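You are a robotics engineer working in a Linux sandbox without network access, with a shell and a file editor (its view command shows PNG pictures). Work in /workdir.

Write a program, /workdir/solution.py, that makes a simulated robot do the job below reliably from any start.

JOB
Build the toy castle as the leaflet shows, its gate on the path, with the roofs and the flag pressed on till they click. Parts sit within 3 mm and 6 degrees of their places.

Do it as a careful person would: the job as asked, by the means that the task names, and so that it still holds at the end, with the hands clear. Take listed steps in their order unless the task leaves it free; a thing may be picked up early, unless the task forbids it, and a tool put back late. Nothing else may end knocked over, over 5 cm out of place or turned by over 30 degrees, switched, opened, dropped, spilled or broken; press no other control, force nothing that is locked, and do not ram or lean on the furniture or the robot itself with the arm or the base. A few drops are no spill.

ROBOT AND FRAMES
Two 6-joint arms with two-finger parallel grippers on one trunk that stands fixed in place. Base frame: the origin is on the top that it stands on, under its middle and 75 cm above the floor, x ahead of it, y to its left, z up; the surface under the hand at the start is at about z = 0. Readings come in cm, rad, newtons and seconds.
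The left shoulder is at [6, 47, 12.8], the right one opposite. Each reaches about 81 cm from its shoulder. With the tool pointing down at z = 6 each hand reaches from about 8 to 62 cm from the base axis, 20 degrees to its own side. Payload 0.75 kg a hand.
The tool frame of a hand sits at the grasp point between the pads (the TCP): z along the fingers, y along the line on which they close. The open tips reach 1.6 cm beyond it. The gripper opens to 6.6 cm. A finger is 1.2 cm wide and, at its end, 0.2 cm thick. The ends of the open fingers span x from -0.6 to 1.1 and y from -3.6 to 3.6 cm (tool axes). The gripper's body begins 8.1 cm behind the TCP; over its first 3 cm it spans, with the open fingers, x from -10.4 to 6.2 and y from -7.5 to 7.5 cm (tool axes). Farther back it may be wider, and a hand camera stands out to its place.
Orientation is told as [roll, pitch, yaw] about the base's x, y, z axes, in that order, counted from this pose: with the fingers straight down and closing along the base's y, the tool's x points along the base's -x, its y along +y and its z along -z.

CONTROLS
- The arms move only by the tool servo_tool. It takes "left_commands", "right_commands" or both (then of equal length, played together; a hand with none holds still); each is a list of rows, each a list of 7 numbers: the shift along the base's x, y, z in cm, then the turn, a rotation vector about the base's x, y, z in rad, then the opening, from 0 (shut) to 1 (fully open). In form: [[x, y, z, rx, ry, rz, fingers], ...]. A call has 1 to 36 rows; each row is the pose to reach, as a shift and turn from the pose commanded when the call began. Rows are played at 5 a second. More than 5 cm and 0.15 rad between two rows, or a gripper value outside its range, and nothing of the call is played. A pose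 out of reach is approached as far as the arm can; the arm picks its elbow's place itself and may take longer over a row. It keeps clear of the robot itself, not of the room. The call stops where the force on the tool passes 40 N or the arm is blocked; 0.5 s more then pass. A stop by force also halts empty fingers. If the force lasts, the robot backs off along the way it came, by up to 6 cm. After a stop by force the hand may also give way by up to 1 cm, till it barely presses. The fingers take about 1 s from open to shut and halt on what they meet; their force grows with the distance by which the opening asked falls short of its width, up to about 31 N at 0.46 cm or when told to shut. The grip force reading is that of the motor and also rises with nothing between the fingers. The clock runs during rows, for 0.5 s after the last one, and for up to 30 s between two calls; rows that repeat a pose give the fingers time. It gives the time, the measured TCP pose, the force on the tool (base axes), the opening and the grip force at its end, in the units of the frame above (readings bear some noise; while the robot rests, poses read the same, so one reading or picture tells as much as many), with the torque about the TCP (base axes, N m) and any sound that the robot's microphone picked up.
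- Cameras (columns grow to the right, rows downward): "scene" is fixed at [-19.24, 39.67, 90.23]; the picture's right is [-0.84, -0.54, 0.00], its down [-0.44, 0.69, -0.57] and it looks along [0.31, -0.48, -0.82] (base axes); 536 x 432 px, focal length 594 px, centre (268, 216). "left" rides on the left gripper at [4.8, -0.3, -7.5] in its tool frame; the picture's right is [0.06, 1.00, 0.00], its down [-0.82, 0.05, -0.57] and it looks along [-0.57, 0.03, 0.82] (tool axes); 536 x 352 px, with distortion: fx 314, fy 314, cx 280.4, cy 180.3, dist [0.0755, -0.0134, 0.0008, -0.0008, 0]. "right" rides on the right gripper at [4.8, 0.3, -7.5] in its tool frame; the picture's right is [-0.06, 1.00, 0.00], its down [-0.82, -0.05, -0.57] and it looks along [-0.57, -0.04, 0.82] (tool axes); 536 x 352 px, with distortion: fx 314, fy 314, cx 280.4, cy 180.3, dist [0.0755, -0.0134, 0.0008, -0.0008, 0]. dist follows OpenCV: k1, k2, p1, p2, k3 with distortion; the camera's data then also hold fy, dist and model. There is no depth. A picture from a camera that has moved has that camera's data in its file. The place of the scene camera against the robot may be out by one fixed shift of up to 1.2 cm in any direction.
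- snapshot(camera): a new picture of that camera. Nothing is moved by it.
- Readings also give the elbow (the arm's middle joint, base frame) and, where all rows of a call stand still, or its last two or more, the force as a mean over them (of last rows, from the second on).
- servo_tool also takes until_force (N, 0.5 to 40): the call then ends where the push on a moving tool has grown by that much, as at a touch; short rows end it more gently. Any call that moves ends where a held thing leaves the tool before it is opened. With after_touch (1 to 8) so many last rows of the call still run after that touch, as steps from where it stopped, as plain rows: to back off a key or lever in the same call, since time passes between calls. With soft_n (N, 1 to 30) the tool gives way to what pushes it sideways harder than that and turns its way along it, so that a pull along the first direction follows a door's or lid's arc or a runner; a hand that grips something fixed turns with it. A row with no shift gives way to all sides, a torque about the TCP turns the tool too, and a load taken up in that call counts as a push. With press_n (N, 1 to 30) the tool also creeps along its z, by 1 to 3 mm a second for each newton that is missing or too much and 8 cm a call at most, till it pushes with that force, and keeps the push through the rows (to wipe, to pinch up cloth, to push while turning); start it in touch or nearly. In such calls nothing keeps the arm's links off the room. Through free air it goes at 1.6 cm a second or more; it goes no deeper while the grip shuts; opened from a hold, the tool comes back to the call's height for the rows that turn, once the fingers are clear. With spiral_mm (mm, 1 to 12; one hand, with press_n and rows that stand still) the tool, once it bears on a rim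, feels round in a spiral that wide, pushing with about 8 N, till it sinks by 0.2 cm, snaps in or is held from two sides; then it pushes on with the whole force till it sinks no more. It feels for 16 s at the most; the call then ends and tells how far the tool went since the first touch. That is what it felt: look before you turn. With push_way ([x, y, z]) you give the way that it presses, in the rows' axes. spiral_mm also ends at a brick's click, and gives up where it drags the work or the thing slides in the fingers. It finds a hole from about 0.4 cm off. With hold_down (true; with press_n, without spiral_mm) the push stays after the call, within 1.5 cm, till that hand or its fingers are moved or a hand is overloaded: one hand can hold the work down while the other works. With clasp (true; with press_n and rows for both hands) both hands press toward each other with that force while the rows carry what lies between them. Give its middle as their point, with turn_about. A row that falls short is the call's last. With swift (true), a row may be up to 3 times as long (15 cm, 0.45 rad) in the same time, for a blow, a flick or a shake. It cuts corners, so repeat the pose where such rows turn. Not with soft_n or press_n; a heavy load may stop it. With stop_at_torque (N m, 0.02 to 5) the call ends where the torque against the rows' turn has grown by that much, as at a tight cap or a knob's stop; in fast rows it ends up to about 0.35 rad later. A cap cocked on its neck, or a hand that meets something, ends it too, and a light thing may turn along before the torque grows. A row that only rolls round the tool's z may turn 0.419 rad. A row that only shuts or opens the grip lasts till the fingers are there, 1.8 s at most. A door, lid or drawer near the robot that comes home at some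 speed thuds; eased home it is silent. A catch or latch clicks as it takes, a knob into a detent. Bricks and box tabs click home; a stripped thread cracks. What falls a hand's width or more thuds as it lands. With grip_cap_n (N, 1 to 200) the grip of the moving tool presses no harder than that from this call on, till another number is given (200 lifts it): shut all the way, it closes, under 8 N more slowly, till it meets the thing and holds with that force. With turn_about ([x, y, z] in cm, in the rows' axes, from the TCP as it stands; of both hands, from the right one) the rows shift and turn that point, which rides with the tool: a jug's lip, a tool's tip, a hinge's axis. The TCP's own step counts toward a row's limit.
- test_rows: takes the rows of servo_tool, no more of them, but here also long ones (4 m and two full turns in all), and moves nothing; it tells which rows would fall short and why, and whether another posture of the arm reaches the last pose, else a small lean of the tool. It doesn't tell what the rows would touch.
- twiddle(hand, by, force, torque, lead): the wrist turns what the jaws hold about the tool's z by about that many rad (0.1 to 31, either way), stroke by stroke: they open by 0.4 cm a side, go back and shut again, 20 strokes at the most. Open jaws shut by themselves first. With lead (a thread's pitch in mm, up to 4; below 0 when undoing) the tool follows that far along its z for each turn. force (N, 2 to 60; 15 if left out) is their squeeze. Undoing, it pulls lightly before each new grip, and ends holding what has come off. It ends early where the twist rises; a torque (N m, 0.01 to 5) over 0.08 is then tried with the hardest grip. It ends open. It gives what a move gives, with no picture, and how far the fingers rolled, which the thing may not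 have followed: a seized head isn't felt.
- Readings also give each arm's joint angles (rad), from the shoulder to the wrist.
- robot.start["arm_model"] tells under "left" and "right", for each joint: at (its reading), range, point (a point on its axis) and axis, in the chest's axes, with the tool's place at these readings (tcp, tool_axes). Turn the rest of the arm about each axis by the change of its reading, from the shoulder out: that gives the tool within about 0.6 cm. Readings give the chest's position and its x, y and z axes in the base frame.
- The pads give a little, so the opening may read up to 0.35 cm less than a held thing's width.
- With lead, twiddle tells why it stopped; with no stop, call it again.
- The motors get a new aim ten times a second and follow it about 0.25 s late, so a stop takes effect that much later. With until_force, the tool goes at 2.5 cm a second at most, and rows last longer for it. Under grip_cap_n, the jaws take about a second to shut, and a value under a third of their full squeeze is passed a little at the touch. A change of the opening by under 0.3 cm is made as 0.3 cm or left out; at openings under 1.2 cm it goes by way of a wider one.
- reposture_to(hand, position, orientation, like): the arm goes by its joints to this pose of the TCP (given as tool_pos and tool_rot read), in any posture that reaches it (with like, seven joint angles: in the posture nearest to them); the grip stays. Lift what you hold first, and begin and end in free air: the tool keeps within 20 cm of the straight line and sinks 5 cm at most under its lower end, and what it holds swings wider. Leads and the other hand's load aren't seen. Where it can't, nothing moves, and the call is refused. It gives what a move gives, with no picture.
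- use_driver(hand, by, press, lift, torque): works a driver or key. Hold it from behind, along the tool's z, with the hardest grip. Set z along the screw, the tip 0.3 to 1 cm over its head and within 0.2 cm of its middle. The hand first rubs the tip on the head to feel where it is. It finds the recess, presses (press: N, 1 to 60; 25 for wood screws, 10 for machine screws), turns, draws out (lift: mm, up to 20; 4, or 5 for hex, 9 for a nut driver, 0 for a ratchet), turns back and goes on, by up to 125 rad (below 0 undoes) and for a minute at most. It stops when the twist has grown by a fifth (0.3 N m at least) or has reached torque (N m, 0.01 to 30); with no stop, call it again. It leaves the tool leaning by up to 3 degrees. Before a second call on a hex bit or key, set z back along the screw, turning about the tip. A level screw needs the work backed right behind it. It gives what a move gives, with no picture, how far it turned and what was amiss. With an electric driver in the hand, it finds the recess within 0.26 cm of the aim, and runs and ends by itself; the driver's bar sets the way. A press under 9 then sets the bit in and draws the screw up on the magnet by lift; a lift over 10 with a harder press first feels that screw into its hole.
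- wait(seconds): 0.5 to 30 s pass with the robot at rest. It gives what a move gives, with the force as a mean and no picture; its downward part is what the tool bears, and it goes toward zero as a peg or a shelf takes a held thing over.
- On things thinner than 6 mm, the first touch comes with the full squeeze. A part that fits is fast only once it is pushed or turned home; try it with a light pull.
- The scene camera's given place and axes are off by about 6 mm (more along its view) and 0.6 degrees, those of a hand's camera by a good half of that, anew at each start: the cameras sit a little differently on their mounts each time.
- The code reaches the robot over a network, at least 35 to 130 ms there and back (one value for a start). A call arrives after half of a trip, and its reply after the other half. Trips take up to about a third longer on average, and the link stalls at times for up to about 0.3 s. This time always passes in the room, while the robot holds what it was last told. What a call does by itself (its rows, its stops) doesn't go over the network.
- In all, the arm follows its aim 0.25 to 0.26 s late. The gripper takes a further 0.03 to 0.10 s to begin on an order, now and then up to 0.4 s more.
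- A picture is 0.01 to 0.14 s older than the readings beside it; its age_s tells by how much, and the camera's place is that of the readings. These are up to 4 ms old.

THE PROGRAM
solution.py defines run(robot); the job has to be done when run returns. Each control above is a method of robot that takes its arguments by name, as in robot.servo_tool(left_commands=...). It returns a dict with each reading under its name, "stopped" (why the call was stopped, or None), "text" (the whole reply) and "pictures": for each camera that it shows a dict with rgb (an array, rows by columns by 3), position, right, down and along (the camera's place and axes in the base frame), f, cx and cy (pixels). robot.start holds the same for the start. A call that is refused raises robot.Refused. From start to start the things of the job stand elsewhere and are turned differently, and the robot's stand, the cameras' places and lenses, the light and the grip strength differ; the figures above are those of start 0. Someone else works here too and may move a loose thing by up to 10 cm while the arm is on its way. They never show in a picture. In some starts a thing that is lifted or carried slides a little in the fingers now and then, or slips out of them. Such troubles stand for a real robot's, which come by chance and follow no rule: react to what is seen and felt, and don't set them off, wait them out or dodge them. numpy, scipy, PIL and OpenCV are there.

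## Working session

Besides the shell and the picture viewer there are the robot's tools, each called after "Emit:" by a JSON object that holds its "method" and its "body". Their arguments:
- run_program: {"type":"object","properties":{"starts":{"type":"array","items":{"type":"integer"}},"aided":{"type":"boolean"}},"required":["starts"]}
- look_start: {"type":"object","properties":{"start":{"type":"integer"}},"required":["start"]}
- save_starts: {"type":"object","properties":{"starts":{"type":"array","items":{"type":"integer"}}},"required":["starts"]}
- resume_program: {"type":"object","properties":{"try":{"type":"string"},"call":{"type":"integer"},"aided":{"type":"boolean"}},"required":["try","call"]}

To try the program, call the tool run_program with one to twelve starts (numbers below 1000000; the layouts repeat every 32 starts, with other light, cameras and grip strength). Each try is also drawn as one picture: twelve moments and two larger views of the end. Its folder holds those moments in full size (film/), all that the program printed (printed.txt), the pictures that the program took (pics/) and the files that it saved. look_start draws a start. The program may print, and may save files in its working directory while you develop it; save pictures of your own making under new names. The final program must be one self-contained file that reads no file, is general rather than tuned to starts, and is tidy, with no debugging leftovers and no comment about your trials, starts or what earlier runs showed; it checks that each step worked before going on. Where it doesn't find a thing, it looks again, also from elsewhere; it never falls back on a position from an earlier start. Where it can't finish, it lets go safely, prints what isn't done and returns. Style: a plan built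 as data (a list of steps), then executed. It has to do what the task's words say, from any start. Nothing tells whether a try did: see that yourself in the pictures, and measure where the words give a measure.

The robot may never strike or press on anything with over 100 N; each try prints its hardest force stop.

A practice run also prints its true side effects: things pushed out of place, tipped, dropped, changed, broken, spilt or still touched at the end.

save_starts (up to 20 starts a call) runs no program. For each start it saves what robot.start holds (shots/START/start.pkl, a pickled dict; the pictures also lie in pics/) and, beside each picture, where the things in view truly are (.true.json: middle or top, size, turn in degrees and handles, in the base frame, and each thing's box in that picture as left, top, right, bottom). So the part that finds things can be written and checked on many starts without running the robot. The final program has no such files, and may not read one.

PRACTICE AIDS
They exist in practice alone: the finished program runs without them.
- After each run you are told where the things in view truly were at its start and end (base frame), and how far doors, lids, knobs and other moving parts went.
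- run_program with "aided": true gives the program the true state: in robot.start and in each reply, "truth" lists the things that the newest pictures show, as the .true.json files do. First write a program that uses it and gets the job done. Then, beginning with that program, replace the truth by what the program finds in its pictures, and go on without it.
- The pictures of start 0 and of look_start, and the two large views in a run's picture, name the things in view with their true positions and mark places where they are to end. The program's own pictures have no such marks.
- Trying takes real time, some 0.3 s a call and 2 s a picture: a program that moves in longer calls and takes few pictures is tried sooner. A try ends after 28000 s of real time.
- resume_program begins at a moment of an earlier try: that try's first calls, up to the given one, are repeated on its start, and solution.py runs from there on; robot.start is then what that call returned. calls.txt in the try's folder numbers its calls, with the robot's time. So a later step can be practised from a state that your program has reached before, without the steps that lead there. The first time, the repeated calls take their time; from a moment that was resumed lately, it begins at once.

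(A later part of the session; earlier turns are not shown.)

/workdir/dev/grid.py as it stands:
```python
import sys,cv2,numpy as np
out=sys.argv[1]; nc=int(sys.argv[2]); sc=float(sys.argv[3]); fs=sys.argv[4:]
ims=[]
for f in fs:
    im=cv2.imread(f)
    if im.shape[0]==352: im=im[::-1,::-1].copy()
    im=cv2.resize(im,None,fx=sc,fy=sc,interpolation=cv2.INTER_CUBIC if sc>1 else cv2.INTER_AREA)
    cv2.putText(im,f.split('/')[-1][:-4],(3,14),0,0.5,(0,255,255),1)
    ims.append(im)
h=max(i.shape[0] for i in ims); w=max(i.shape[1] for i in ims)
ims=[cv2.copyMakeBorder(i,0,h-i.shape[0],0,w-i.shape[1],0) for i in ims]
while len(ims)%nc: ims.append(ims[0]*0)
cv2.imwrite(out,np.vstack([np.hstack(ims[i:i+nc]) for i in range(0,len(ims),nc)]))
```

Emit:
{"method": "run_program", "body": {"starts": [0]}}

```text
start 0: the program ran to its end; ended at 4 s after 34 calls; force stops 0; side effects: none; picture: runs/007_start0/film.png
truly, at the start (base frame, cm): castle base middle [26.9, -5.2, 0.7], turned 169.0 degrees; short tower middle [33.3, 12.7, 3.9], turned -153.0 degrees; short tower middle [38.5, 38.5, 3.9], turned 137.0 degrees; tall tower middle [9.3, 2.7, 5.2], turned -165.0 degrees; castle wall middle [28.7, -27.1, 3.6], turned -86.0 degrees; castle wall middle [33.7, -26.8, 3.6], turned -86.0 degrees; gate wall middle [9.9, -22.4, 2.9], turned 79.0 degrees; portcullis middle [38.3, -36.8, 4.6], turned -86.0 degrees; tower roof middle [46.0, 26.9, 2.5], turned 130.0 degrees; tower roof middle [19.9, 16.3, 2.5], turned 117.0 degrees; tower roof middle [27.4, 27.6, 2.5], turned -93.0 degrees; toy flag middle [26.6, -39.3, 0.9], turned -105.0 degrees; leaflet middle [54.9, -13.1, 13.3], turned -86.0 degrees; slotted board middle [34.0, -30.7, 1.2],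 turned -86.0 degrees
truly, at the end (base frame, cm): castle base middle [26.9, -5.2, 0.7], turned 169.0 degrees; short tower middle [33.3, 12.7, 3.9], turned -153.0 degrees; short tower middle [38.5, 38.5, 3.9], turned 137.0 degrees; tall tower middle [9.3, 2.7, 5.2], turned -165.0 degrees; castle wall middle [28.7, -27.1, 3.6], turned -86.0 degrees; castle wall middle [33.7, -26.8, 3.6], turned -86.0 degrees; gate wall middle [9.9, -22.4, 2.9], turned 79.0 degrees; portcullis middle [38.3, -36.8, 4.6], turned -86.0 degrees; tower roof middle [46.0, 26.9, 2.5], turned 130.0 degrees; tower roof middle [19.9, 16.3, 2.5], turned 117.0 degrees; tower roof middle [27.4, 27.6, 2.5], turned -93.0 degrees; toy flag middle [26.6, -39.3, 0.9], turned -105.0 degrees; leaflet middle [54.9, -13.1, 13.3], turned -86.0 degrees; slotted board middle [34.0, -30.7, 1.2], turned -86.0 degrees
6 cm and 0.559 rad; no clear posture reaches the last pose from here)
   single 96 row 1 (row 1: BODY; short by 16.3 cm and 0.733 rad; no clear posture reaches the last pose from here)
   single 102 row 1 (row 1: BODY; short by 20.6 cm and 0.873 rad; no clear posture reaches the last pose from here)
   single 110 row 1 (row 1: BODY; short by 25.9 cm and 1.082 rad; no clear posture reaches the last pose from here)
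sweep 44 12 (row 15: BODY; short by 0.6 cm and 0.017 rad; no clear posture reaches the last pose from here)
   single 78 row 1 (row 1: BODY; short by 0.7 cm and 0.035 rad; no clear posture reaches the last pose from here; it does with the tool turned by [-0.052, 0.262, 0.0] rad about the ba
   single 82 row 1 (row 1: BODY; short by 4.1 cm and 0.227 rad; no clear posture reaches the last pose from here; it does with the tool turned by [-0.035, 0.262, 0.0] rad about the ba
   single 86 row 1 (row 1: BODY; short by 7.3 cm and 0.401 rad; no clear posture reaches the last pose from here; it does with the tool turned by [-0.035, 0.524, 0.0] rad about the ba
   single 90 row 1 (row 1: BODY; short by 10.4 cm and 0.559 rad; no clear posture reaches the last pose from here; it does with the tool turned by [0.0, 0.524, 0.0] rad about the base
   single 96 row 1 (row 1: BODY; short by 15.0 cm and 0.733 rad; no clear posture reaches the last pose from here)
   single 102 row 1 (row 1: BODY; short by 19.2 cm and 0.873 rad; no clear posture reaches the last pose from here)
   single 110 row 1 (row 1: BODY; short by 24.6 cm and 1.082 rad; no clear posture reaches the last pose from here)
sweep 44 22 (row 15: BODY; short by 0.6 cm and 0.017 rad; no clear posture reaches the last pose from here)
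sweep 30 22 (row 15: BODY; short by 0.4 cm and 0.017 rad; no clear posture reaches the last pose from here)
sweep 30 35 (row 15: BODY; short by 0.4 cm and 0.017 rad; no clear posture reaches the last pose from here)
sweep 52 4 (row 15: BODY; short by 0.7 cm and 0.017 rad; no clear posture reaches the last pose from here)
inward 0 (row 28: BODY; short by 0.7 cm and 0.0 rad; no clear posture reaches the last pose from here)
inward 45 (row 28: BODY; short by 0.6 cm and 0.0 rad; no clear posture reaches the last pose from here)
inward 70 (row 29: BODY; short by 1.2 cm and 0.0 rad; no clear posture reaches the last pose from here)
inward -40 (row 28: BODY; short by 0.6 cm and 0.0 rad; no clear posture reaches the last pose from here)
refused it found no way there; nothing moved
```

```bash
cd /workdir; cat runs/007_start0/printed.txt | head -36
```

```text
sweep 22 4 (row 16: BODY; short by 0.9 cm and 0.052 rad; no clear posture reaches the last pose from here)
sweep 30 4 (row 15: BODY; short by 0.4 cm and 0.017 rad; no clear posture reaches the last pose from here)
   single 78 row 1 (row 1: BODY; short by 0.4 cm and 0.017 rad; no clear posture reaches the last pose from here; it does with the tool turned by [-0.052, 0.262, 0.0] rad about the ba
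   single 82 row 1 (row 1: BODY; short by 3.2 cm and 0.157 rad; no clear posture reaches the last pose from here; it does with the tool turned by [-0.035, 0.262, 0.0] rad about the ba
   single 86 row 1 (row 1: BODY; short by 6.0 cm and 0.297 rad; no clear posture reaches the last pose from here; it does with the tool turned by [-0.017, 0.262, 0.0] rad about the ba
   single 90 row 1 (row 1: BODY; short by 8.4 cm and 0.401 rad; no clear posture reaches the last pose from here; it does with the tool turned by [0.0, 0.524, 0.0] rad about the base 
   single 96 row 1 (row 1: BODY; short by 11.9 cm and 0.576 rad; no clear posture reaches the last pose from here)
   single 102 row 1 (row 1: BODY; short by 15.2 cm and 0.716 rad; no clear posture reaches the last pose from here)
   single 110 row 1 (row 1: BODY; short by 19.2 cm and 0.89 rad; no clear posture reaches the last pose from here)
sweep 44 4 (row 15: BODY; short by 0.6 cm and 0.017 rad; no clear posture reaches the last pose from here)
   single 78 row 1 (row 1: BODY; short by 0.8 cm and 0.035 rad; no clear posture reaches the last pose from here; it does with the tool turned by [-0.052, 0.262, 0.0] rad about the ba
   single 82 row 1 (row 1: BODY; short by 4.8 cm and 0.227 rad; no clear posture reaches the last pose from here; it does with the tool turned by [-0.035, 0.262, 0.0] rad about the ba
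   single 86 row 1 (row 1: BODY; short by 8.3 cm and 0.401 rad; no clear posture reaches the last pose from here; it does with the tool turned by [-0.035, 0.524, 0.0] rad about the ba
   single 90 row 1 (row 1: BODY; short by 11.6 cm and 0.559 rad; no clear posture reaches the last pose from here)
   single 96 row 1 (row 1: BODY; short by 16.3 cm and 0.733 rad; no clear posture reaches the last pose from here)
   single 102 row 1 (row 1: BODY; short by 20.6 cm and 0.873 rad; no clear posture reaches the last pose from here)
   single 110 row 1 (row 1: BODY; short by 25.9 cm and 1.082 rad; no clear posture reaches the last pose from here)
sweep 44 12 (row 15: BODY; short by 0.6 cm and 0.017 rad; no clear posture reaches the last pose from here)
   single 78 row 1 (row 1: BODY; short by 0.7 cm and 0.035 rad; no clear posture reaches the last pose from here; it does with the tool turned by [-0.052, 0.262, 0.0] rad about the ba
   single 82 row 1 (row 1: BODY; short by 4.1 cm and 0.227 rad; no clear posture reaches the last pose from here; it does with the tool turned by [-0.035, 0.262, 0.0] rad about the ba
   single 86 row 1 (row 1: BODY; short by 7.3 cm and 0.401 rad; no clear posture reaches the last pose from here; it does with the tool turned by [-0.035, 0.524, 0.0] rad about the ba
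   single 90 row 1 (row 1: BODY; short by 10.4 cm and 0.559 rad; no clear posture reaches the last pose from here; it does with the tool turned by [0.0, 0.524, 0.0] rad about the base
   single 96 row 1 (row 1: BODY; short by 15.0 cm and 0.733 rad; no clear posture reaches the last pose from here)
   single 102 row 1 (row 1: BODY; short by 19.2 cm and 0.873 rad; no clear posture reaches the last pose from here)
   single 110 row 1 (row 1: BODY; short by 24.6 cm and 1.082 rad; no clear posture reaches the last pose from here)
sweep 44 22 (row 15: BODY; short by 0.6 cm and 0.017 rad; no clear posture reaches the last pose from here)
sweep 30 22 (row 15: BODY; short by 0.4 cm and 0.017 rad; no clear posture reaches the last pose from here)
sweep 30 35 (row 15: BODY; short by 0.4 cm and 0.017 rad; no clear posture reaches the last pose from here)
sweep 52 4 (row 15: BODY; short by 0.7 cm and 0.017 rad; no clear posture reaches the last pose from here)
inward 0 (row 28: BODY; short by 0.7 cm and 0.0 rad; no clear posture reaches the last pose from here)
inward 45 (row 28: BODY; short by 0.6 cm and 0.0 rad; no clear posture reaches the last pose from here)
inward 70 (row 29: BODY; short by 1.2 cm and 0.0 rad; no clear posture reaches the last pose from here)
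inward -40 (row 28: BODY; short by 0.6 cm and 0.0 rad; no clear posture reaches the last pose from here)
refused it found no way there; nothing moved
```

```bash
cd /workdir; mkdir -p src
cat > src/00_head.py <<'E'
"""Builds the toy castle of the leaflet with a two-armed robot.

Lengths are in cm and angles in rad. A pose is a 4 x 4 matrix.
"""
import itertools
from dataclasses import dataclass, field

import cv2
import numpy as np
from scipy.spatial import ConvexHull
from scipy.spatial.transform import Rotation

cv2.setNumThreads(1)
PI = np.pi
DEG = PI / 180
E
cat > src/10_geometry.py <<'E'


# ---------------------------------------------------------------- poses

def unit(v):
    v = np.asarray(v, float)
    return v / (np.linalg.norm(v, axis=-1, keepdims=True) + 1e-12)


def cross(a, b):
    a, b = np.asarray(a, float), np.asarray(b, float)
    return a[..., [1, 2, 0]] * b[..., [2, 0, 1]] - a[..., [2, 0, 1]] * b[..., [1, 2, 0]]


def wrap(angle, period=2 * PI):
    return (angle + period / 2) % period - period / 2


def pose(position=(0, 0, 0), turn=(0, 0, 0)):
    """The pose with this position and rotation vector."""
    T = np.eye(4)
    T[:3, :3] = cv2.Rodrigues(np.array(turn, float))[0]
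    T[:3, 3] = position
    return T


def frame(position, x, y, z):
    T = np.eye(4)
    T[:3] = np.column_stack([x, y, z, position])
    return T


def placed(x=0.0, y=0.0, z=0.0, yaw=0.0):
    return pose((x, y, z), (0, 0, yaw))


def inv(T):
    out = np.eye(4)
    out[:3, :3] = T[:3, :3].T
    out[:3, 3] = -T[:3, :3].T @ T[:3, 3]
    return out


def apply(T, points):
    return np.asarray(points, float) @ T[:3, :3].T + T[:3, 3]


def rotvec(R):
    return Rotation.from_matrix(R[:3, :3]).as_rotvec()


def twist(T):
    """Position and rotation vector of a pose, as six numbers."""
    return np.concatenate([T[:3, 3], rotvec(T)])


def untwist(six):
    return pose(six[:3], six[3:])


def shifted(T, by):
    out = T.copy()
    out[:3, 3] += by
    return out


def gap(A, B):
    """Distance and angle between two poses."""
    six = twist(inv(A) @ B)
    return np.linalg.norm(six[:3]), np.linalg.norm(six[3:])


def yaw_of(T):
    return np.arctan2(T[1, 0], T[0, 0])


def skew(v):
    return np.array([[0, -v[2], v[1]], [v[2], 0, -v[0]], [-v[1], v[0], 0]])


def adjoint(T):
    """Carries a small motion, told in the frame T, over to the frame in which T is told."""
    out = np.zeros((6, 6))
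    out[:3, :3] = out[3:, 3:] = T[:3, :3]
    out[:3, 3:] = skew(T[:3, 3]) @ T[:3, :3]
    return out


# ---------------------------------------------------------------- solids

def box(x0, x1, y0, y1, z0, z1):
    return np.array(list(itertools.product((x0, x1), (y0, y1), (z0, z1))), float)


def prism(outline, z0, z1):
    return np.array([(x, y, z) for x, y in outline for z in (z0, z1)], float)


def plate(outline, y0, y1):
    return np.array([(x, y, z) for x, z in outline for y in (y0, y1)], float)


def ring(radius, z, sides, start=0.0):
    angles = start + np.arange(sides) * 2 * PI / sides
    return np.column_stack([radius * np.cos(angles), radius * np.sin(angles), np.full(sides, z)])


def hexagon(half_width, z, start=0.0):
    return ring(half_width / np.cos(PI / 6), z, 6, start)


def planes_of(corners):
    """The faces of the convex hull, as rows (a, b, c, d) with ax + by + cz + d < 0 inside."""
    faces = []
    for face in ConvexHull(corners).equations:
        if not any(np.abs(face - other).max() < 1e-5 for other in faces):
            faces.append(face)
    return np.array(faces)


def clipped(corners, normal, limit):
    """The part of a convex solid with normal . p <= limit."""
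    height = corners @ np.asarray(normal, float) - limit
    kept = [p for p, h in zip(corners, height) if h <= 1e-9]
    for i, j in itertools.combinations(range(len(corners)), 2):
        if height[i] * height[j] < -1e-12:
            kept.append(corners[i] + (corners[j] - corners[i]) * height[i] / (height[i] - height[j]))
    kept = np.unique(np.round(kept, 9), axis=0)
    return kept[ConvexHull(kept).vertices]


class Solid:
    """A union of convex pieces, each given by its corners."""

    def __init__(self, pieces):
        self.pieces = [np.asarray(piece, float) for piece in pieces]
        self.faces = [planes_of(piece) for piece in self.pieces]
        self.planes = np.vstack(self.faces)
        self.first = np.cumsum([0] + [len(f) for f in self.faces[:-1]])
        self.corners = np.vstack(self.pieces)
        self.low, self.high = self.corners.min(0), self.corners.max(0)
        self.middle = (self.low + self.high) / 2
        self.radius = np.linalg.norm(self.corners - self.middle, axis=1).max()

    def distance(self, points):
        """A lower bound of each point's distance, negative inside."""
        height = points @ self.planes[:, :3].T + self.planes[:, 3]
        return np.maximum.reduceat(height, self.first, axis=1).min(axis=1)

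    def hides(self, eye, points, grown=-0.015):
        """Tells for each point whether the solid, grown by so much, lies between it and the eye."""
        hidden = np.zeros(len(points), bool)
        rays = points - eye
        along = np.clip(rays @ (self.middle - eye) / (rays ** 2).sum(1), 0, 1)
        near = np.linalg.norm(eye + along[:, None] * rays - self.middle, axis=1) < self.radius + 0.3
        if near.any():
            slope = rays[near] @ self.planes[:, :3].T
            slope[np.abs(slope) < 1e-9] = 1e-9
            t = (grown - self.planes[:, :3] @ eye - self.planes[:, 3]) / slope
            enter = np.maximum.reduceat(np.where(slope < 0, t, 0.0), self.first, axis=1)
            leave = np.minimum.reduceat(np.where(slope > 0, t, 1.0), self.first, axis=1)
            hidden[near] = (np.maximum(enter, 0) < np.minimum(leave, 1)).any(axis=1)
        return hidden

    def creases(self, spacing):
        """Points along the outer edges: rows of position, direction and the two faces' normals."""
        rows = []
        for piece, faces in zip(self.pieces, self.faces):
            on = np.abs(piece @ faces[:, :3].T + faces[:, 3]) < 1e-5
            for i, j in itertools.combinations(range(len(faces)), 2):
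                ends = piece[on[:, i] & on[:, j]]
                if len(ends) >= 2:
                    way = unit(cross(faces[i, :3], faces[j, :3]))
                    a, b = ends[np.argmin(ends @ way)], ends[np.argmax(ends @ way)]
                    rows += [np.r_[p, way, faces[i, :3], faces[j, :3]] for p in along_line(a, b, spacing)]
        rows = np.array(rows)
        point, way, one, other = np.split(rows, 4, axis=1)
        beside = [0.01 * one - 0.01 * cross(one, way), 0.01 * other + 0.01 * cross(other, way),
                  0.01 * (one + other)]
        beside += [0.01 * one + 0.01 * cross(one, way), 0.01 * other - 0.01 * cross(other, way)]
        free = np.all([self.distance(point + step) > 0 for step in beside], axis=0)
        return rows[free]

    def skin(self, spacing):
        """Points spread over the surface, for telling collisions."""
        points = [self.corners]
        for piece in self.pieces:
            for a, b, c in piece[ConvexHull(piece).simplices]:
                n = int(np.ceil(max(np.linalg.norm(a - b), np.linalg.norm(b - c), np.linalg.norm(c - a)) / spacing))
                i, j = np.triu_indices(n + 1)
                points.append(a + np.outer(i, b - a) / n + np.outer(n - j, c - a) / n)
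        points = np.vstack(points)
        points = points[self.distance(points) > -0.01]
        return points[np.sort(np.unique(np.round(points / (0.7 * spacing)), axis=0, return_index=True)[1])]


def along_line(a, b, spacing):
    length = np.linalg.norm(b - a)
    if length < 0.25:
        return np.zeros((0, 3))
    n = max(1, int(round(length / spacing)))
    return a + np.outer((np.arange(n) + 0.5) / n, b - a)
E
python3 - <<'E'
import json
for s in range(32):
    T=json.load(open(f'/workdir/shots/{s}/pics/000_scene.true.json'))['things']
    print(s,[(t['name'][:4],t['centre'][2],t['tilt']) for t in T if t['name'] in('gate wall','toy flag') and (t['tilt'] not in (0,) )],end='; ')
E
```

```text
0 [('toy ', 0.9, 104)]; 1 [('toy ', 0.4, 96)]; 2 [('toy ', 0.4, 96)]; 3 [('toy ', 0.4, 96)]; 4 [('toy ', 0.4, 96)]; 5 [('toy ', 0.4, 96)]; 6 [('toy ', 0.4, 96)]; 7 [('toy ', 0.4, 96)]; 8 [('gate', 0.8, 90), ('toy ', 0.4, 96)]; 9 [('gate', 0.9, 90), ('toy ', 0.4, 96)]; 10 [('toy ', 0.4, 96)]; 11 [('toy ', 0.8, 107)]; 12 [('toy ', 0.4, 96)]; 13 [('gate', 0.9, 90), ('toy ', 0.4, 96)]; 14 [('toy ', 0.8, 106)]; 15 [('toy ', 1.3, 96)]; 16 [('toy ', 0.4, 96)]; 17 [('toy ', 0.4, 96)]; 18 [('toy ', 0.4, 96)]; 19 [('gate', 0.9, 90), ('toy ', 1.3, 98)]; 20 [('toy ', 0.4, 96)]; 21 [('toy ', 0.4, 96)]; 22 [('toy ', 0.4, 96)]; 23 [('toy ', 0.4, 96)]; 24 [('toy ', 0.4, 96)]; 25 [('toy ', 0.4, 96)]; 26 [('toy ', 1.3, 96)]; 27 [('toy ', 0.4, 96)]; 28 [('toy ', 0.8, 108)]; 29 [('toy ', 0.4, 96)]; 30 [('toy ', 0.4, 96)]; 31 [('toy ', 0.4, 96)]; 
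```

```bash
cd /workdir; cat > dev/kin.py <<'E'
TOOL_DOWN = np.diag([-1.0, 1.0, -1.0])
def reading_pose(r, side):
    T=np.eye(4); T[:3,:3]=Rotation.from_euler('xyz',r[side+'_tool_rot']).as_matrix()@TOOL_DOWN; T[:3,3]=r[side+'_tool_pos']; return T
def rz(a): return pose(turn=(0,0,a))
def ry(a): return pose(turn=(0,a,0))
def tz(a): return pose((0,0,a))
class Kin:
    def __init__(s,start,side):
        m=start['arm_model'][side]; P=np.array(m['point']); s.side=side
        s.sign=np.array([1,1,1,1,1,1.]) if side=='right' else np.array([-1,1,1,-1,1,-1.])
        s.S=P[1]+start['chest position']
        s.L1=np.linalg.norm(P[3]-P[1]); s.L2=np.linalg.norm(P[5]-P[3]); s.L3=np.linalg.norm(np.array(m['tcp'])-P[5])
        s.bend=np.arccos((P[3]-P[1])[2]/s.L1)*np.sign((P[3]-P[1])[:2]@(P[5]-P[1])[:2])-m['at'][1]
    def fk(s,q):
        return pose(s.S)@rz(q[0])@ry(q[1]+s.bend)@tz(s.L1)@ry(q[2]-s.bend)@tz(s.L2)@rz(q[3])@ry(q[4])@rz(q[5])@tz(s.L3)
    def ik(s,T):
        W=T[:3,3]-s.L3*T[:3,2]-s.S; r=np.hypot(W[0],W[1]); d=np.linalg.norm(W)
        c=(d*d-s.L1**2-s.L2**2)/(2*s.L1*s.L2)
        if abs(c)>1: return None
        e=np.arccos(c); up=np.arctan2(r,W[2])-np.arctan2(s.L2*np.sin(e),s.L1+s.L2*c)
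        q0=np.arctan2(W[1],W[0]); M=(rz(q0)@ry(up+e))[:3,:3].T@T[:3,:3]
        return np.array([q0,up-s.bend,e+s.bend,np.arctan2(M[1,2],M[0,2]),np.arccos(M[2,2]),np.arctan2(M[2,1],-M[2,0])])
    def ok(s,q):
        return q is not None and q[0]*s.sign[0]<1.31 and q[0]*s.sign[0]>-1 and -1.7<q[1]<1.15 and 0.4<q[2]<2.7 and abs(q[3])<2 and 0.35<q[4]<2.12 and abs(q[5])<2.95
class DevArm:
    def __init__(s,robot,side):
        s.robot=robot; s.side=side; s.k=Kin(robot.start,side); s.r=robot.start; s.cmd=reading_pose(s.r,side); s.g=1.
    def play(s,Ts,g=None,**kw):
        s.g=s.g if g is None else g
        for i in range(0,len(Ts),36):
            rows=[[*map(float,T[:3,3]-s.cmd[:3,3]),*map(float,rotvec(T[:3,:3]@s.cmd[:3,:3].T)),s.g] for T in Ts[i:i+36]]
            s.r=s.robot.servo_tool(**{s.side+'_commands':rows},**kw); s.cmd=Ts[i:i+36][-1]
            ex={k:v for k,v in s.r.items() if k not in s.robot.start and 'mean force' not in k and 'allow' not in k}
            if ex or s.r['stopped']: print(s.side,ex,s.r['stopped'])
    def go(s,T,g=None,hold=2):
        a=s.k.ik(s.cmd); b=s.k.ik(T); n=1
        while True:
            Ts=[s.k.fk(a+(b-a)*i/n) for i in range(n+1)]
            G=np.array([gap(x,y) for x,y in zip(Ts,Ts[1:])])
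            if G[:,0].max()<4 and G[:,1].max()<.14: break
            n+=1
        s.play(Ts[1:]+[T]*hold,g)
    def meas(s): return reading_pose(s.r,s.side)
    def snap(s,LOG,tag='',**kw):
        r=s.robot.snapshot(camera=s.side)
        LOG.append(dict(tag=tag,side=s.side,pic=r['pictures'][s.side],cmd=s.cmd,read={k:v for k,v in s.r.items() if k not in('pictures','text','truth')},truth=r.get('truth'),**kw))
def down(yaw,lean=0,lean_dir=0):
    return pose(turn=lean*np.array([-np.sin(lean_dir),np.cos(lean_dir),0]))@rz(yaw)@ry(PI)
def aim(R,pt,dist):
    cam=np.array(pt)-dist*(R[:3,:3]@np.array([-0.42,0,0.907]))
    T=R.copy(); T[:3,3]=cam-R[:3,:3]@np.array([4.8,0,-7.5]); return T
E
cat > dev/ex5.py <<'E'
import pickle,time
def run(robot):
    rng=np.random.default_rng(1); LOG=[]; HY=[]
    A={s:DevArm(robot,s) for s in('left','right')}
    truth=robot.start['truth']
    base=[t for t in truth if t['name']=='castle base'][0]['centre']
    park={s:shifted(down(-1*(1 if s=='left' else -1)*0),[28,45*(1 if s=='left' else -1),28]) for s in A}
    for s in A: A[s].go(shifted(A[s].cmd,[-3,0,6])); A[s].go(park[s])
    t0=time.time()
    for s,a in A.items():
        sg=1 if s=='left' else -1
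        n=0
        while n<30:
            if n%3<2: pt=np.array(base)+rng.normal(0,1,3)*[1,1,0]; dist=rng.uniform(24,36)
            else:
                names=('short tower','tall tower','tower roof') if s=='left' else ('castle wall','gate wall','portcullis','toy flag')
                c=[t for t in truth if t['name'] in names]; pt=np.array(c[rng.integers(len(c))]['centre']); dist=rng.uniform(20,26)
            R=down(-sg*0.9+rng.uniform(-2.6,2.6),rng.uniform(0,0.7),rng.uniform(-PI,PI))
            T=aim(R,pt,dist); q=a.k.ik(T)
            pts=apply(T,box(-10.4,6.2,-7.5,7.5,-11,-8))
            if not a.k.ok(q) or T[2,3]<13.5 or pts[:,0].max()>47 or T[0,3]>40 or (R[:3,:3]@[-0.42,0,0.907])[2]>-0.6 or np.hypot(*pts[:,:2].T).min()<12: continue
            n+=1
            a.go(T); a.snap(LOG,'cal')
        a.go(shifted(down(-sg*0.8),[30,sg*10,20]))
        q0=a.k.ik(a.cmd)
        for j in range(6):
            for v in (0.04,0.03,0.02,0.01,0.0,-0.01,-0.02,-0.04,-0.02,-0.01,0):
                q=q0.copy(); q[j]+=v; a.go(a.k.fk(q),hold=1)
                HY.append((s,j,q,a.k.ik(a.meas()),a.r[s+'_joint angles'],a.r[s+'_wrist_force']))
        a.go(park[s])
    print('real',time.time()-t0)
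    pickle.dump(dict(LOG=LOG,HY=HY,start={k:v for k,v in robot.start.items() if k!='pictures'}),open('log.pkl','wb'))
E
cat src/00_head.py src/10_geometry.py dev/kin.py dev/ex5.py > solution.py
```

```text
(no output)
```

Emit:
{"method": "run_program", "body": {"starts": [0,4,25], "aided": true}}

```text
start 0: the program ran to its end; ended at 414 s after 260 calls; force stops 0; side effects: none; picture: runs/008_start0/film.png
truly, at the start (base frame, cm): castle base middle [26.9, -5.2, 0.7], turned 169.0 degrees; short tower middle [33.3, 12.7, 3.9], turned -153.0 degrees; short tower middle [38.5, 38.5, 3.9], turned 137.0 degrees; tall tower middle [9.3, 2.7, 5.2], turned -165.0 degrees; castle wall middle [28.7, -27.1, 3.6], turned -86.0 degrees; castle wall middle [33.7, -26.8, 3.6], turned -86.0 degrees; gate wall middle [9.9, -22.4, 2.9], turned 79.0 degrees; portcullis middle [38.3, -36.8, 4.6], turned -86.0 degrees; tower roof middle [46.0, 26.9, 2.5], turned 130.0 degrees; tower roof middle [19.9, 16.3, 2.5], turned 117.0 degrees; tower roof middle [27.4, 27.6, 2.5], turned -93.0 degrees; toy flag middle [26.6, -39.3, 0.9], turned -105.0 degrees; leaflet middle [54.9, -13.1, 13.3], turned -86.0 degrees; slotted board middle [34.0, -30.7, 1.2], turned -86.0 degrees
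truly, at the end (base frame, cm): castle base middle [26.9, -5.2, 0.7], turned 169.0 degrees; short tower middle [33.3, 12.7, 3.9], turned -153.0 degrees; short tower middle [38.5, 38.5, 3.9], turned 137.0 degrees; tall tower middle [9.3, 2.7, 5.2], turned -165.0 degrees; castle wall middle [28.7, -27.1, 3.6], turned -86.0 degrees; castle wall middle [33.7, -26.8, 3.6], turned -86.0 degrees; gate wall middle [9.9, -22.4, 2.9], turned 79.0 degrees; portcullis middle [38.3, -36.8, 4.6], turned -86.0 degrees; tower roof middle [46.0, 26.9, 2.5], turned 130.0 degrees; tower roof middle [19.9, 16.3, 2.5], turned 117.0 degrees; tower roof middle [27.4, 27.6, 2.5], turned -93.0 degrees; toy flag middle [26.6, -39.3, 0.9], turned -105.0 degrees; slotted board middle [34.0, -30.7, 1.2], turned -86.0 degrees
left {'left hand out of reach, approached as far as the arm can': 'row 8 (row 8: the arm is stretched; short by 0.3 cm and 0.017 rad)'} None
real 182.63878393173218

start 4: the program ran to its end; ended at 356 s after 261 calls; force stops 0; side effects: none; picture: runs/008_start4/film.png
truly, at the start (base frame, cm): castle base middle [24.1, -4.9, 0.7], turned -93.0 degrees; short tower middle [36.6, 19.7, 3.9], turned -10.0 degrees; short tower middle [33.0, 9.4, 3.9], turned -179.0 degrees; tall tower middle [23.7, 16.3, 5.2], turned 114.0 degrees; castle wall middle [23.9, -31.2, 3.6], turned -95.0 degrees; castle wall middle [28.9, -31.7, 3.6], turned -95.0 degrees; gate wall middle [24.4, -19.7, 2.9], turned -27.0 degrees; portcullis middle [31.7, -42.4, 4.6], turned -95.0 degrees; tower roof middle [14.7, 14.5, 2.5], turned -110.0 degrees; tower roof middle [9.0, 22.8, 2.5], turned 89.0 degrees; tower roof middle [21.6, 32.4, 2.5], turned -132.0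 degrees; toy flag middle [36.4, -18.4, 0.4], turned 72.0 degrees; leaflet middle [52.5, -14.1, 13.3], turned -89.0 degrees; slotted board middle [28.5, -35.6, 1.2], turned -95.0 degrees
truly, at the end (base frame, cm): castle base middle [24.1, -4.9, 0.7], turned -93.0 degrees; short tower middle [36.6, 19.7, 3.9], turned -10.0 degrees; short tower middle [33.0, 9.4, 3.9], turned -179.0 degrees; tall tower middle [23.7, 16.3, 5.2], turned 114.0 degrees; castle wall middle [23.9, -31.2, 3.6], turned -95.0 degrees; castle wall middle [28.9, -31.7, 3.6], turned -95.0 degrees; gate wall middle [24.4, -19.7, 2.9], turned -27.0 degrees; portcullis middle [31.7, -42.4, 4.6], turned -95.0 degrees; tower roof middle [14.7, 14.5, 2.5], turned -110.0 degrees; tower roof middle [9.0, 22.8, 2.5], turned 89.0 degrees; tower roof middle [21.6, 32.4, 2.5], turned -132.0 degrees; toy flag middle [36.4, -18.4, 0.4], turned 72.0 degrees; slotted board middle [28.5, -35.6, 1.2], turned -95.0 degrees
right {'right hand out of reach, approached as far as the arm can': 'row 1 (row 1: the arm is stretched; short by 0.3 cm and 0.07 rad)'} None
right {'right hand out of reach, approached as far as the arm can': 'row 7 (row 7: joint 6 at its end (1 is at the shoulder); short by 0.8 cm and 0.017 rad)'} None
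right {'right hand out of reach, approached as far as the arm can': 'row 4 (row 4: joint 5 at its end (1 is at the shoulder); short by 2.5 cm and 0.07 rad)'} None
right {'right hand out of reach, approached as far as the arm can': 'row 4 (row 4: joint 6 at its end (1 is at the shoulder); short by 0.7 cm and 0.07 rad)'} None
right {'right hand out of reach, approached as far as the arm can': 'row 5 (row 5: joint 6 at its end (1 is at the shoulder); short by 0.7 cm and 0.122 rad)'} None
right {'right hand out of reach, approached as far as the arm can': 'row 1 (row 1: joint 6 at its end (1 is at the shoulder); short by 0.4 cm and 0.122 rad)'} None
right {'right hand out of reach, approached as far as the arm can': 'row 9 (row 9: joint 5 at its end (1 is at the shoulder); short by 0.7 cm and 0.07 rad)'} None
right {'right hand out of reach, approached as far as the arm can': 'row 1 (row 1: joint 6 at its end (1 is at the shoulder); short by 0.8 cm and 0.14 rad)'} None
right {'right hand out of reach, approached as far as the arm can': "row 17 (row 17: the arm would meet the robot's body; short by 0.7 cm and 0.052 rad)"} None
right {'right hand out of reach, approached as far as the arm can': 'row 2 (row 2: joint 5 at its end (1 is at the shoulder); short by 1.6 cm and 0.087 rad)'} None
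real 163.2461278438568

start 25: the program ran to its end; ended at 362 s after 260 calls; force stops 0; side effects: none; picture: runs/008_start25/film.png
truly, at the start (base frame, cm): castle base middle [21.8, -5.0, 0.7], turned 116.0 degrees; short tower middle [40.7, 35.7, 3.9], turned 75.0 degrees; short tower middle [28.3, 38.2, 3.9], turned -139.0 degrees; tall tower middle [38.1, 12.1, 5.2], turned 171.0 degrees; castle wall middle [25.6, -31.5, 3.6], turned -85.0 degrees; castle wall middle [30.6, -31.0, 3.6], turned -85.0 degrees; gate wall middle [40.8, -13.8, 2.9], turned -9.0 degrees; portcullis middle [35.3, -41.1, 4.6], turned -85.0 degrees; tower roof middle [26.1, 17.3, 2.5], turned -36.0 degrees; tower roof middle [42.1, 24.2, 2.5], turned -49.0 degrees; tower roof middle [14.2, 22.7, 2.5], turned -25.0 degrees; toy flag middle [14.4, -23.9, 0.4], turned -116.0 degrees; leaflet middle [57.6, -4.8, 13.3], turned -91.0 degrees; slotted board middle [30.9, -34.9, 1.2], turned -85.0 degrees
truly, at the end (base frame, cm): castle base middle [21.8, -5.0, 0.7], turned 116.0 degrees; short tower middle [40.7, 35.7, 3.9], turned 75.0 degrees; short tower middle [28.3, 38.2, 3.9], turned -139.0 degrees; tall tower middle [38.1, 12.1, 5.2], turned 171.0 degrees; castle wall middle [25.6, -31.5, 3.6], turned -85.0 degrees; castle wall middle [30.6, -31.0, 3.6], turned -85.0 degrees; gate wall middle [40.8, -13.8, 2.9], turned -9.0 degrees; portcullis middle [35.3, -41.1, 4.6], turned -85.0 degrees; tower roof middle [26.1, 17.3, 2.5], turned -36.0 degrees; tower roof middle [42.1, 24.2, 2.5], turned -49.0 degrees; tower roof middle [14.2, 22.7, 2.5], turned -25.0 degrees; toy flag middle [14.4, -23.9, 0.4], turned -116.0 degrees; slotted board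 middle [30.9, -34.9, 1.2], turned -85.0 degrees
real 167.7508089542389
```

```bash
cd /workdir; ls runs; tail -n 5 runs/008*/printed.txt runs/009*/printed.txt runs/010*/printed.txt
```

```text
002_start1
004_start0
005_start0
006_start0
007_start0
008_start0
008_start25
008_start4
==> runs/008_start0/printed.txt <==
left {'left hand out of reach, approached as far as the arm can': 'row 8 (row 8: the arm is stretched; short by 0.3 cm and 0.017 rad)'} None
real 182.63878393173218

==> runs/008_start25/printed.txt <==
real 167.7508089542389

==> runs/008_start4/printed.txt <==
right {'right hand out of reach, approached as far as the arm can': 'row 9 (row 9: joint 5 at its end (1 is at the shoulder); short by 0.7 cm and 0.07 rad)'} None
right {'right hand out of reach, approached as far as the arm can': 'row 1 (row 1: joint 6 at its end (1 is at the shoulder); short by 0.8 cm and 0.14 rad)'} None
right {'right hand out of reach, approached as far as the arm can': "row 17 (row 17: the arm would meet the robot's body; short by 0.7 cm and 0.052 rad)"} None
right {'right hand out of reach, approached as far as the arm can': 'row 2 (row 2: joint 5 at its end (1 is at the shoulder); short by 1.6 cm and 0.087 rad)'} None
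real 163.2461278438568tail: cannot open 'runs/009*/printed.txt' for reading: No such file or directory
tail: cannot open 'runs/010*/printed.txt' for reading: No such file or directory
```

```bash
cd /workdir; cat > dev/hy.py <<'E'
import pickle,numpy as np
np.set_printoptions(precision=1,suppress=True,linewidth=200)
for run in ('008_start25',):
    d=pickle.load(open(f'runs/{run}/log.pkl','rb'))
    for s in ('left','right'):
        for j in range(6):
            H=[h for h in d['HY'] if h[0]==s and h[1]==j]
            print(s,j,'cmd-meas mrad',np.array([1000*(h[2][j]-h[3][j]) for h in H]))
exec(open('src/00_head.py').read()+open('src/10_geometry.py').read()+open('dev/kin.py').read())
for run in ('008_start25','008_start0'):
  d=pickle.load(open(f'runs/{run}/log.pkl','rb'))
  for s in ('left','right'):
    k=Kin(d['start'],s); E=[]; F=[]
    for l in d['LOG']:
        if l['side']==s:
            m=k.ik(reading_pose(l['read'],s)); qj=np.delete(l['read'][s+'_joint angles'],2)*k.sign
            if k.ik(l['cmd']) is not None and m is not None: E.append(1000*(k.ik(l['cmd'])-m)); F.append(1000*(m-qj))
    E=np.array(E);F=np.array(F)
    print(run,s,'ik(meas)-joints mean',F.mean(0),'sd',F.std(0))
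    if run=='008_start25':
        for j in range(6): print('   ',j,np.sort(E[:,j]).round(0).astype(int))
E
python3 dev/hy.py
```

```text
left 0 cmd-meas mrad [ -0.2  -6.4  -5.4  -5.7  -6.3  -5.9 -10.7  -6.3  -3.8  -3.2  -4. ]
left 1 cmd-meas mrad [  7.6  -2.7 -12.3 -21.4 -31.4 -24.8 -33.  -27.   -6.    3.6  11.3]
left 2 cmd-meas mrad [  9.4  -0.4  -4.7 -12.1  -9.3  -1.5  -0.1  -4.9   9.    9.6  11.9]
left 3 cmd-meas mrad [17.1 10.6  9.8 11.4 11.4 10.6  9.8  7.5 12.4 16.1 15.1]
left 4 cmd-meas mrad [  2.3  -3.6 -11.  -12.8 -14.3 -13.6 -13.4 -10.9  -2.1  -1.4   7. ]
left 5 cmd-meas mrad [ -5.9 -10.1  -9.  -10.1  -7.8 -11.8  -4.9 -11.2  -0.1   1.5  -7.6]
right 0 cmd-meas mrad [11.1  3.1  6.4  2.2  3.2  5.6  4.4  3.2  6.3 11.6  8.7]
right 1 cmd-meas mrad [ 21.   10.9   0.5 -10.  -19.1 -25.8 -25.5 -28.2  -7.    2.4   9.8]
right 2 cmd-meas mrad [  3.7  -7.7 -13.8  -9.1  -4.7 -10.1  -6.7  -4.8   6.9   1.8   2.6]
right 3 cmd-meas mrad [-14.7 -17.5 -15.5 -13.3 -19.2 -17.1 -17.1 -16.7  -8.8 -12.3 -14.3]
right 4 cmd-meas mrad [  1.5  -8.5 -12.3 -14.8  -7.7  -9.  -12.1 -11.3   0.9  -6.3   0.7]
right 5 cmd-meas mrad [14.5  4.6  0.   2.7  9.7  5.   0.2  2.5 12.4 10.4 13.8]
008_start25 left ik(meas)-joints mean [-0.  -0.3  0.2 -0.3 -0.4 -0.5] sd [0.6 1.3 2.  1.1 1.4 0.8]
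    0 [-16 -16 -14 -13 -12 -12  -9  -9  -9  -8  -8  -7  -7  -5  -5  -5  -4  -4  -4  -3  -3  -2  -1   0   0   1   7   7   8  13]
    1 [-128  -55  -48  -44  -38  -36  -34  -30  -29  -28  -28  -27  -25  -22  -21  -21  -20  -18  -17  -15  -11  -10   -9   -3   -1    1    2    4    7   10]
    2 [-19 -11   1   2   4   5   7   8   8  10  10  10  17  17  21  22  24  24  28  29  31  39  39  41  43  47  50  58  95 247]
    3 [-20 -19 -13 -12 -11  -5  -4   4   7  10  10  10  13  13  13  14  14  15  15  18  18  20  20  21  22  22  25  27  28  29]
    4 [-153  -73  -63  -61  -61  -56  -55  -52  -46  -40  -40  -39  -38  -38  -37  -29  -25  -18  -15  -15  -13  -11  -11  -11   -7   -3   -1    1    2   11]
    5 [-25 -21 -20 -15 -13 -12 -11  -9  -8  -8  -6  -5  -4  -4  -3  -1   0   0   1   2   3   4   7   8  12  12  12  14  18  33]
008_start25 right ik(meas)-joints mean [-0.2 -0.1 -0.3  0.2 -0.   0.7] sd [0.8 0.8 0.8 1.2 1.  1.2]
    0 [-13 -10  -7  -6  -6  -5  -3  -3  -1   3   4   4   4   6   6   6   7   8   8   8   9   9   9  10  11  11  14  14  18  25]
    1 [-40 -35 -31 -27 -27 -23 -20 -18 -12 -12 -12 -11  -8  -7  -7  -5  -2  -2   1   1   2   9  11  11  11  14  15  15  21  25]
    2 [-17 -10  -8  -8  -5  -3  -2   0   0   4   5   6   8  11  12  14  16  19  19  20  21  23  23  26  26  27  30  34  36  36]
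    3 [-21 -18 -18 -17 -16 -16 -14 -14 -14 -14 -13 -13 -12 -10  -7  -5  -5  -5  -4  -2  -1   1   2   6  11  12  14  21  22  23]
    4 [-58 -52 -51 -51 -49 -47 -42 -41 -40 -39 -36 -33 -30 -30 -24 -24 -24 -24 -16 -12 -10  -8  -7  -7  -6  -5  -5  -4   1   7]
    5 [-18 -15 -12  -7  -7  -6  -5  -5  -5  -2  -2  -2   2   3   3   3   3   4   5   6   6   7   7   9  10  14  18  19  19  19]
008_start0 left ik(meas)-joints mean [ 0.7  0.4 -0.8  0.   0.4 -0.6] sd [0.8 0.9 1.8 1.4 1.3 1.3]
008_start0 right ik(meas)-joints mean [-0.3  0.4 -1.1  0.2  0.1  0.7] sd [0.7 1.  1.3 0.9 1.3 0.9]
```

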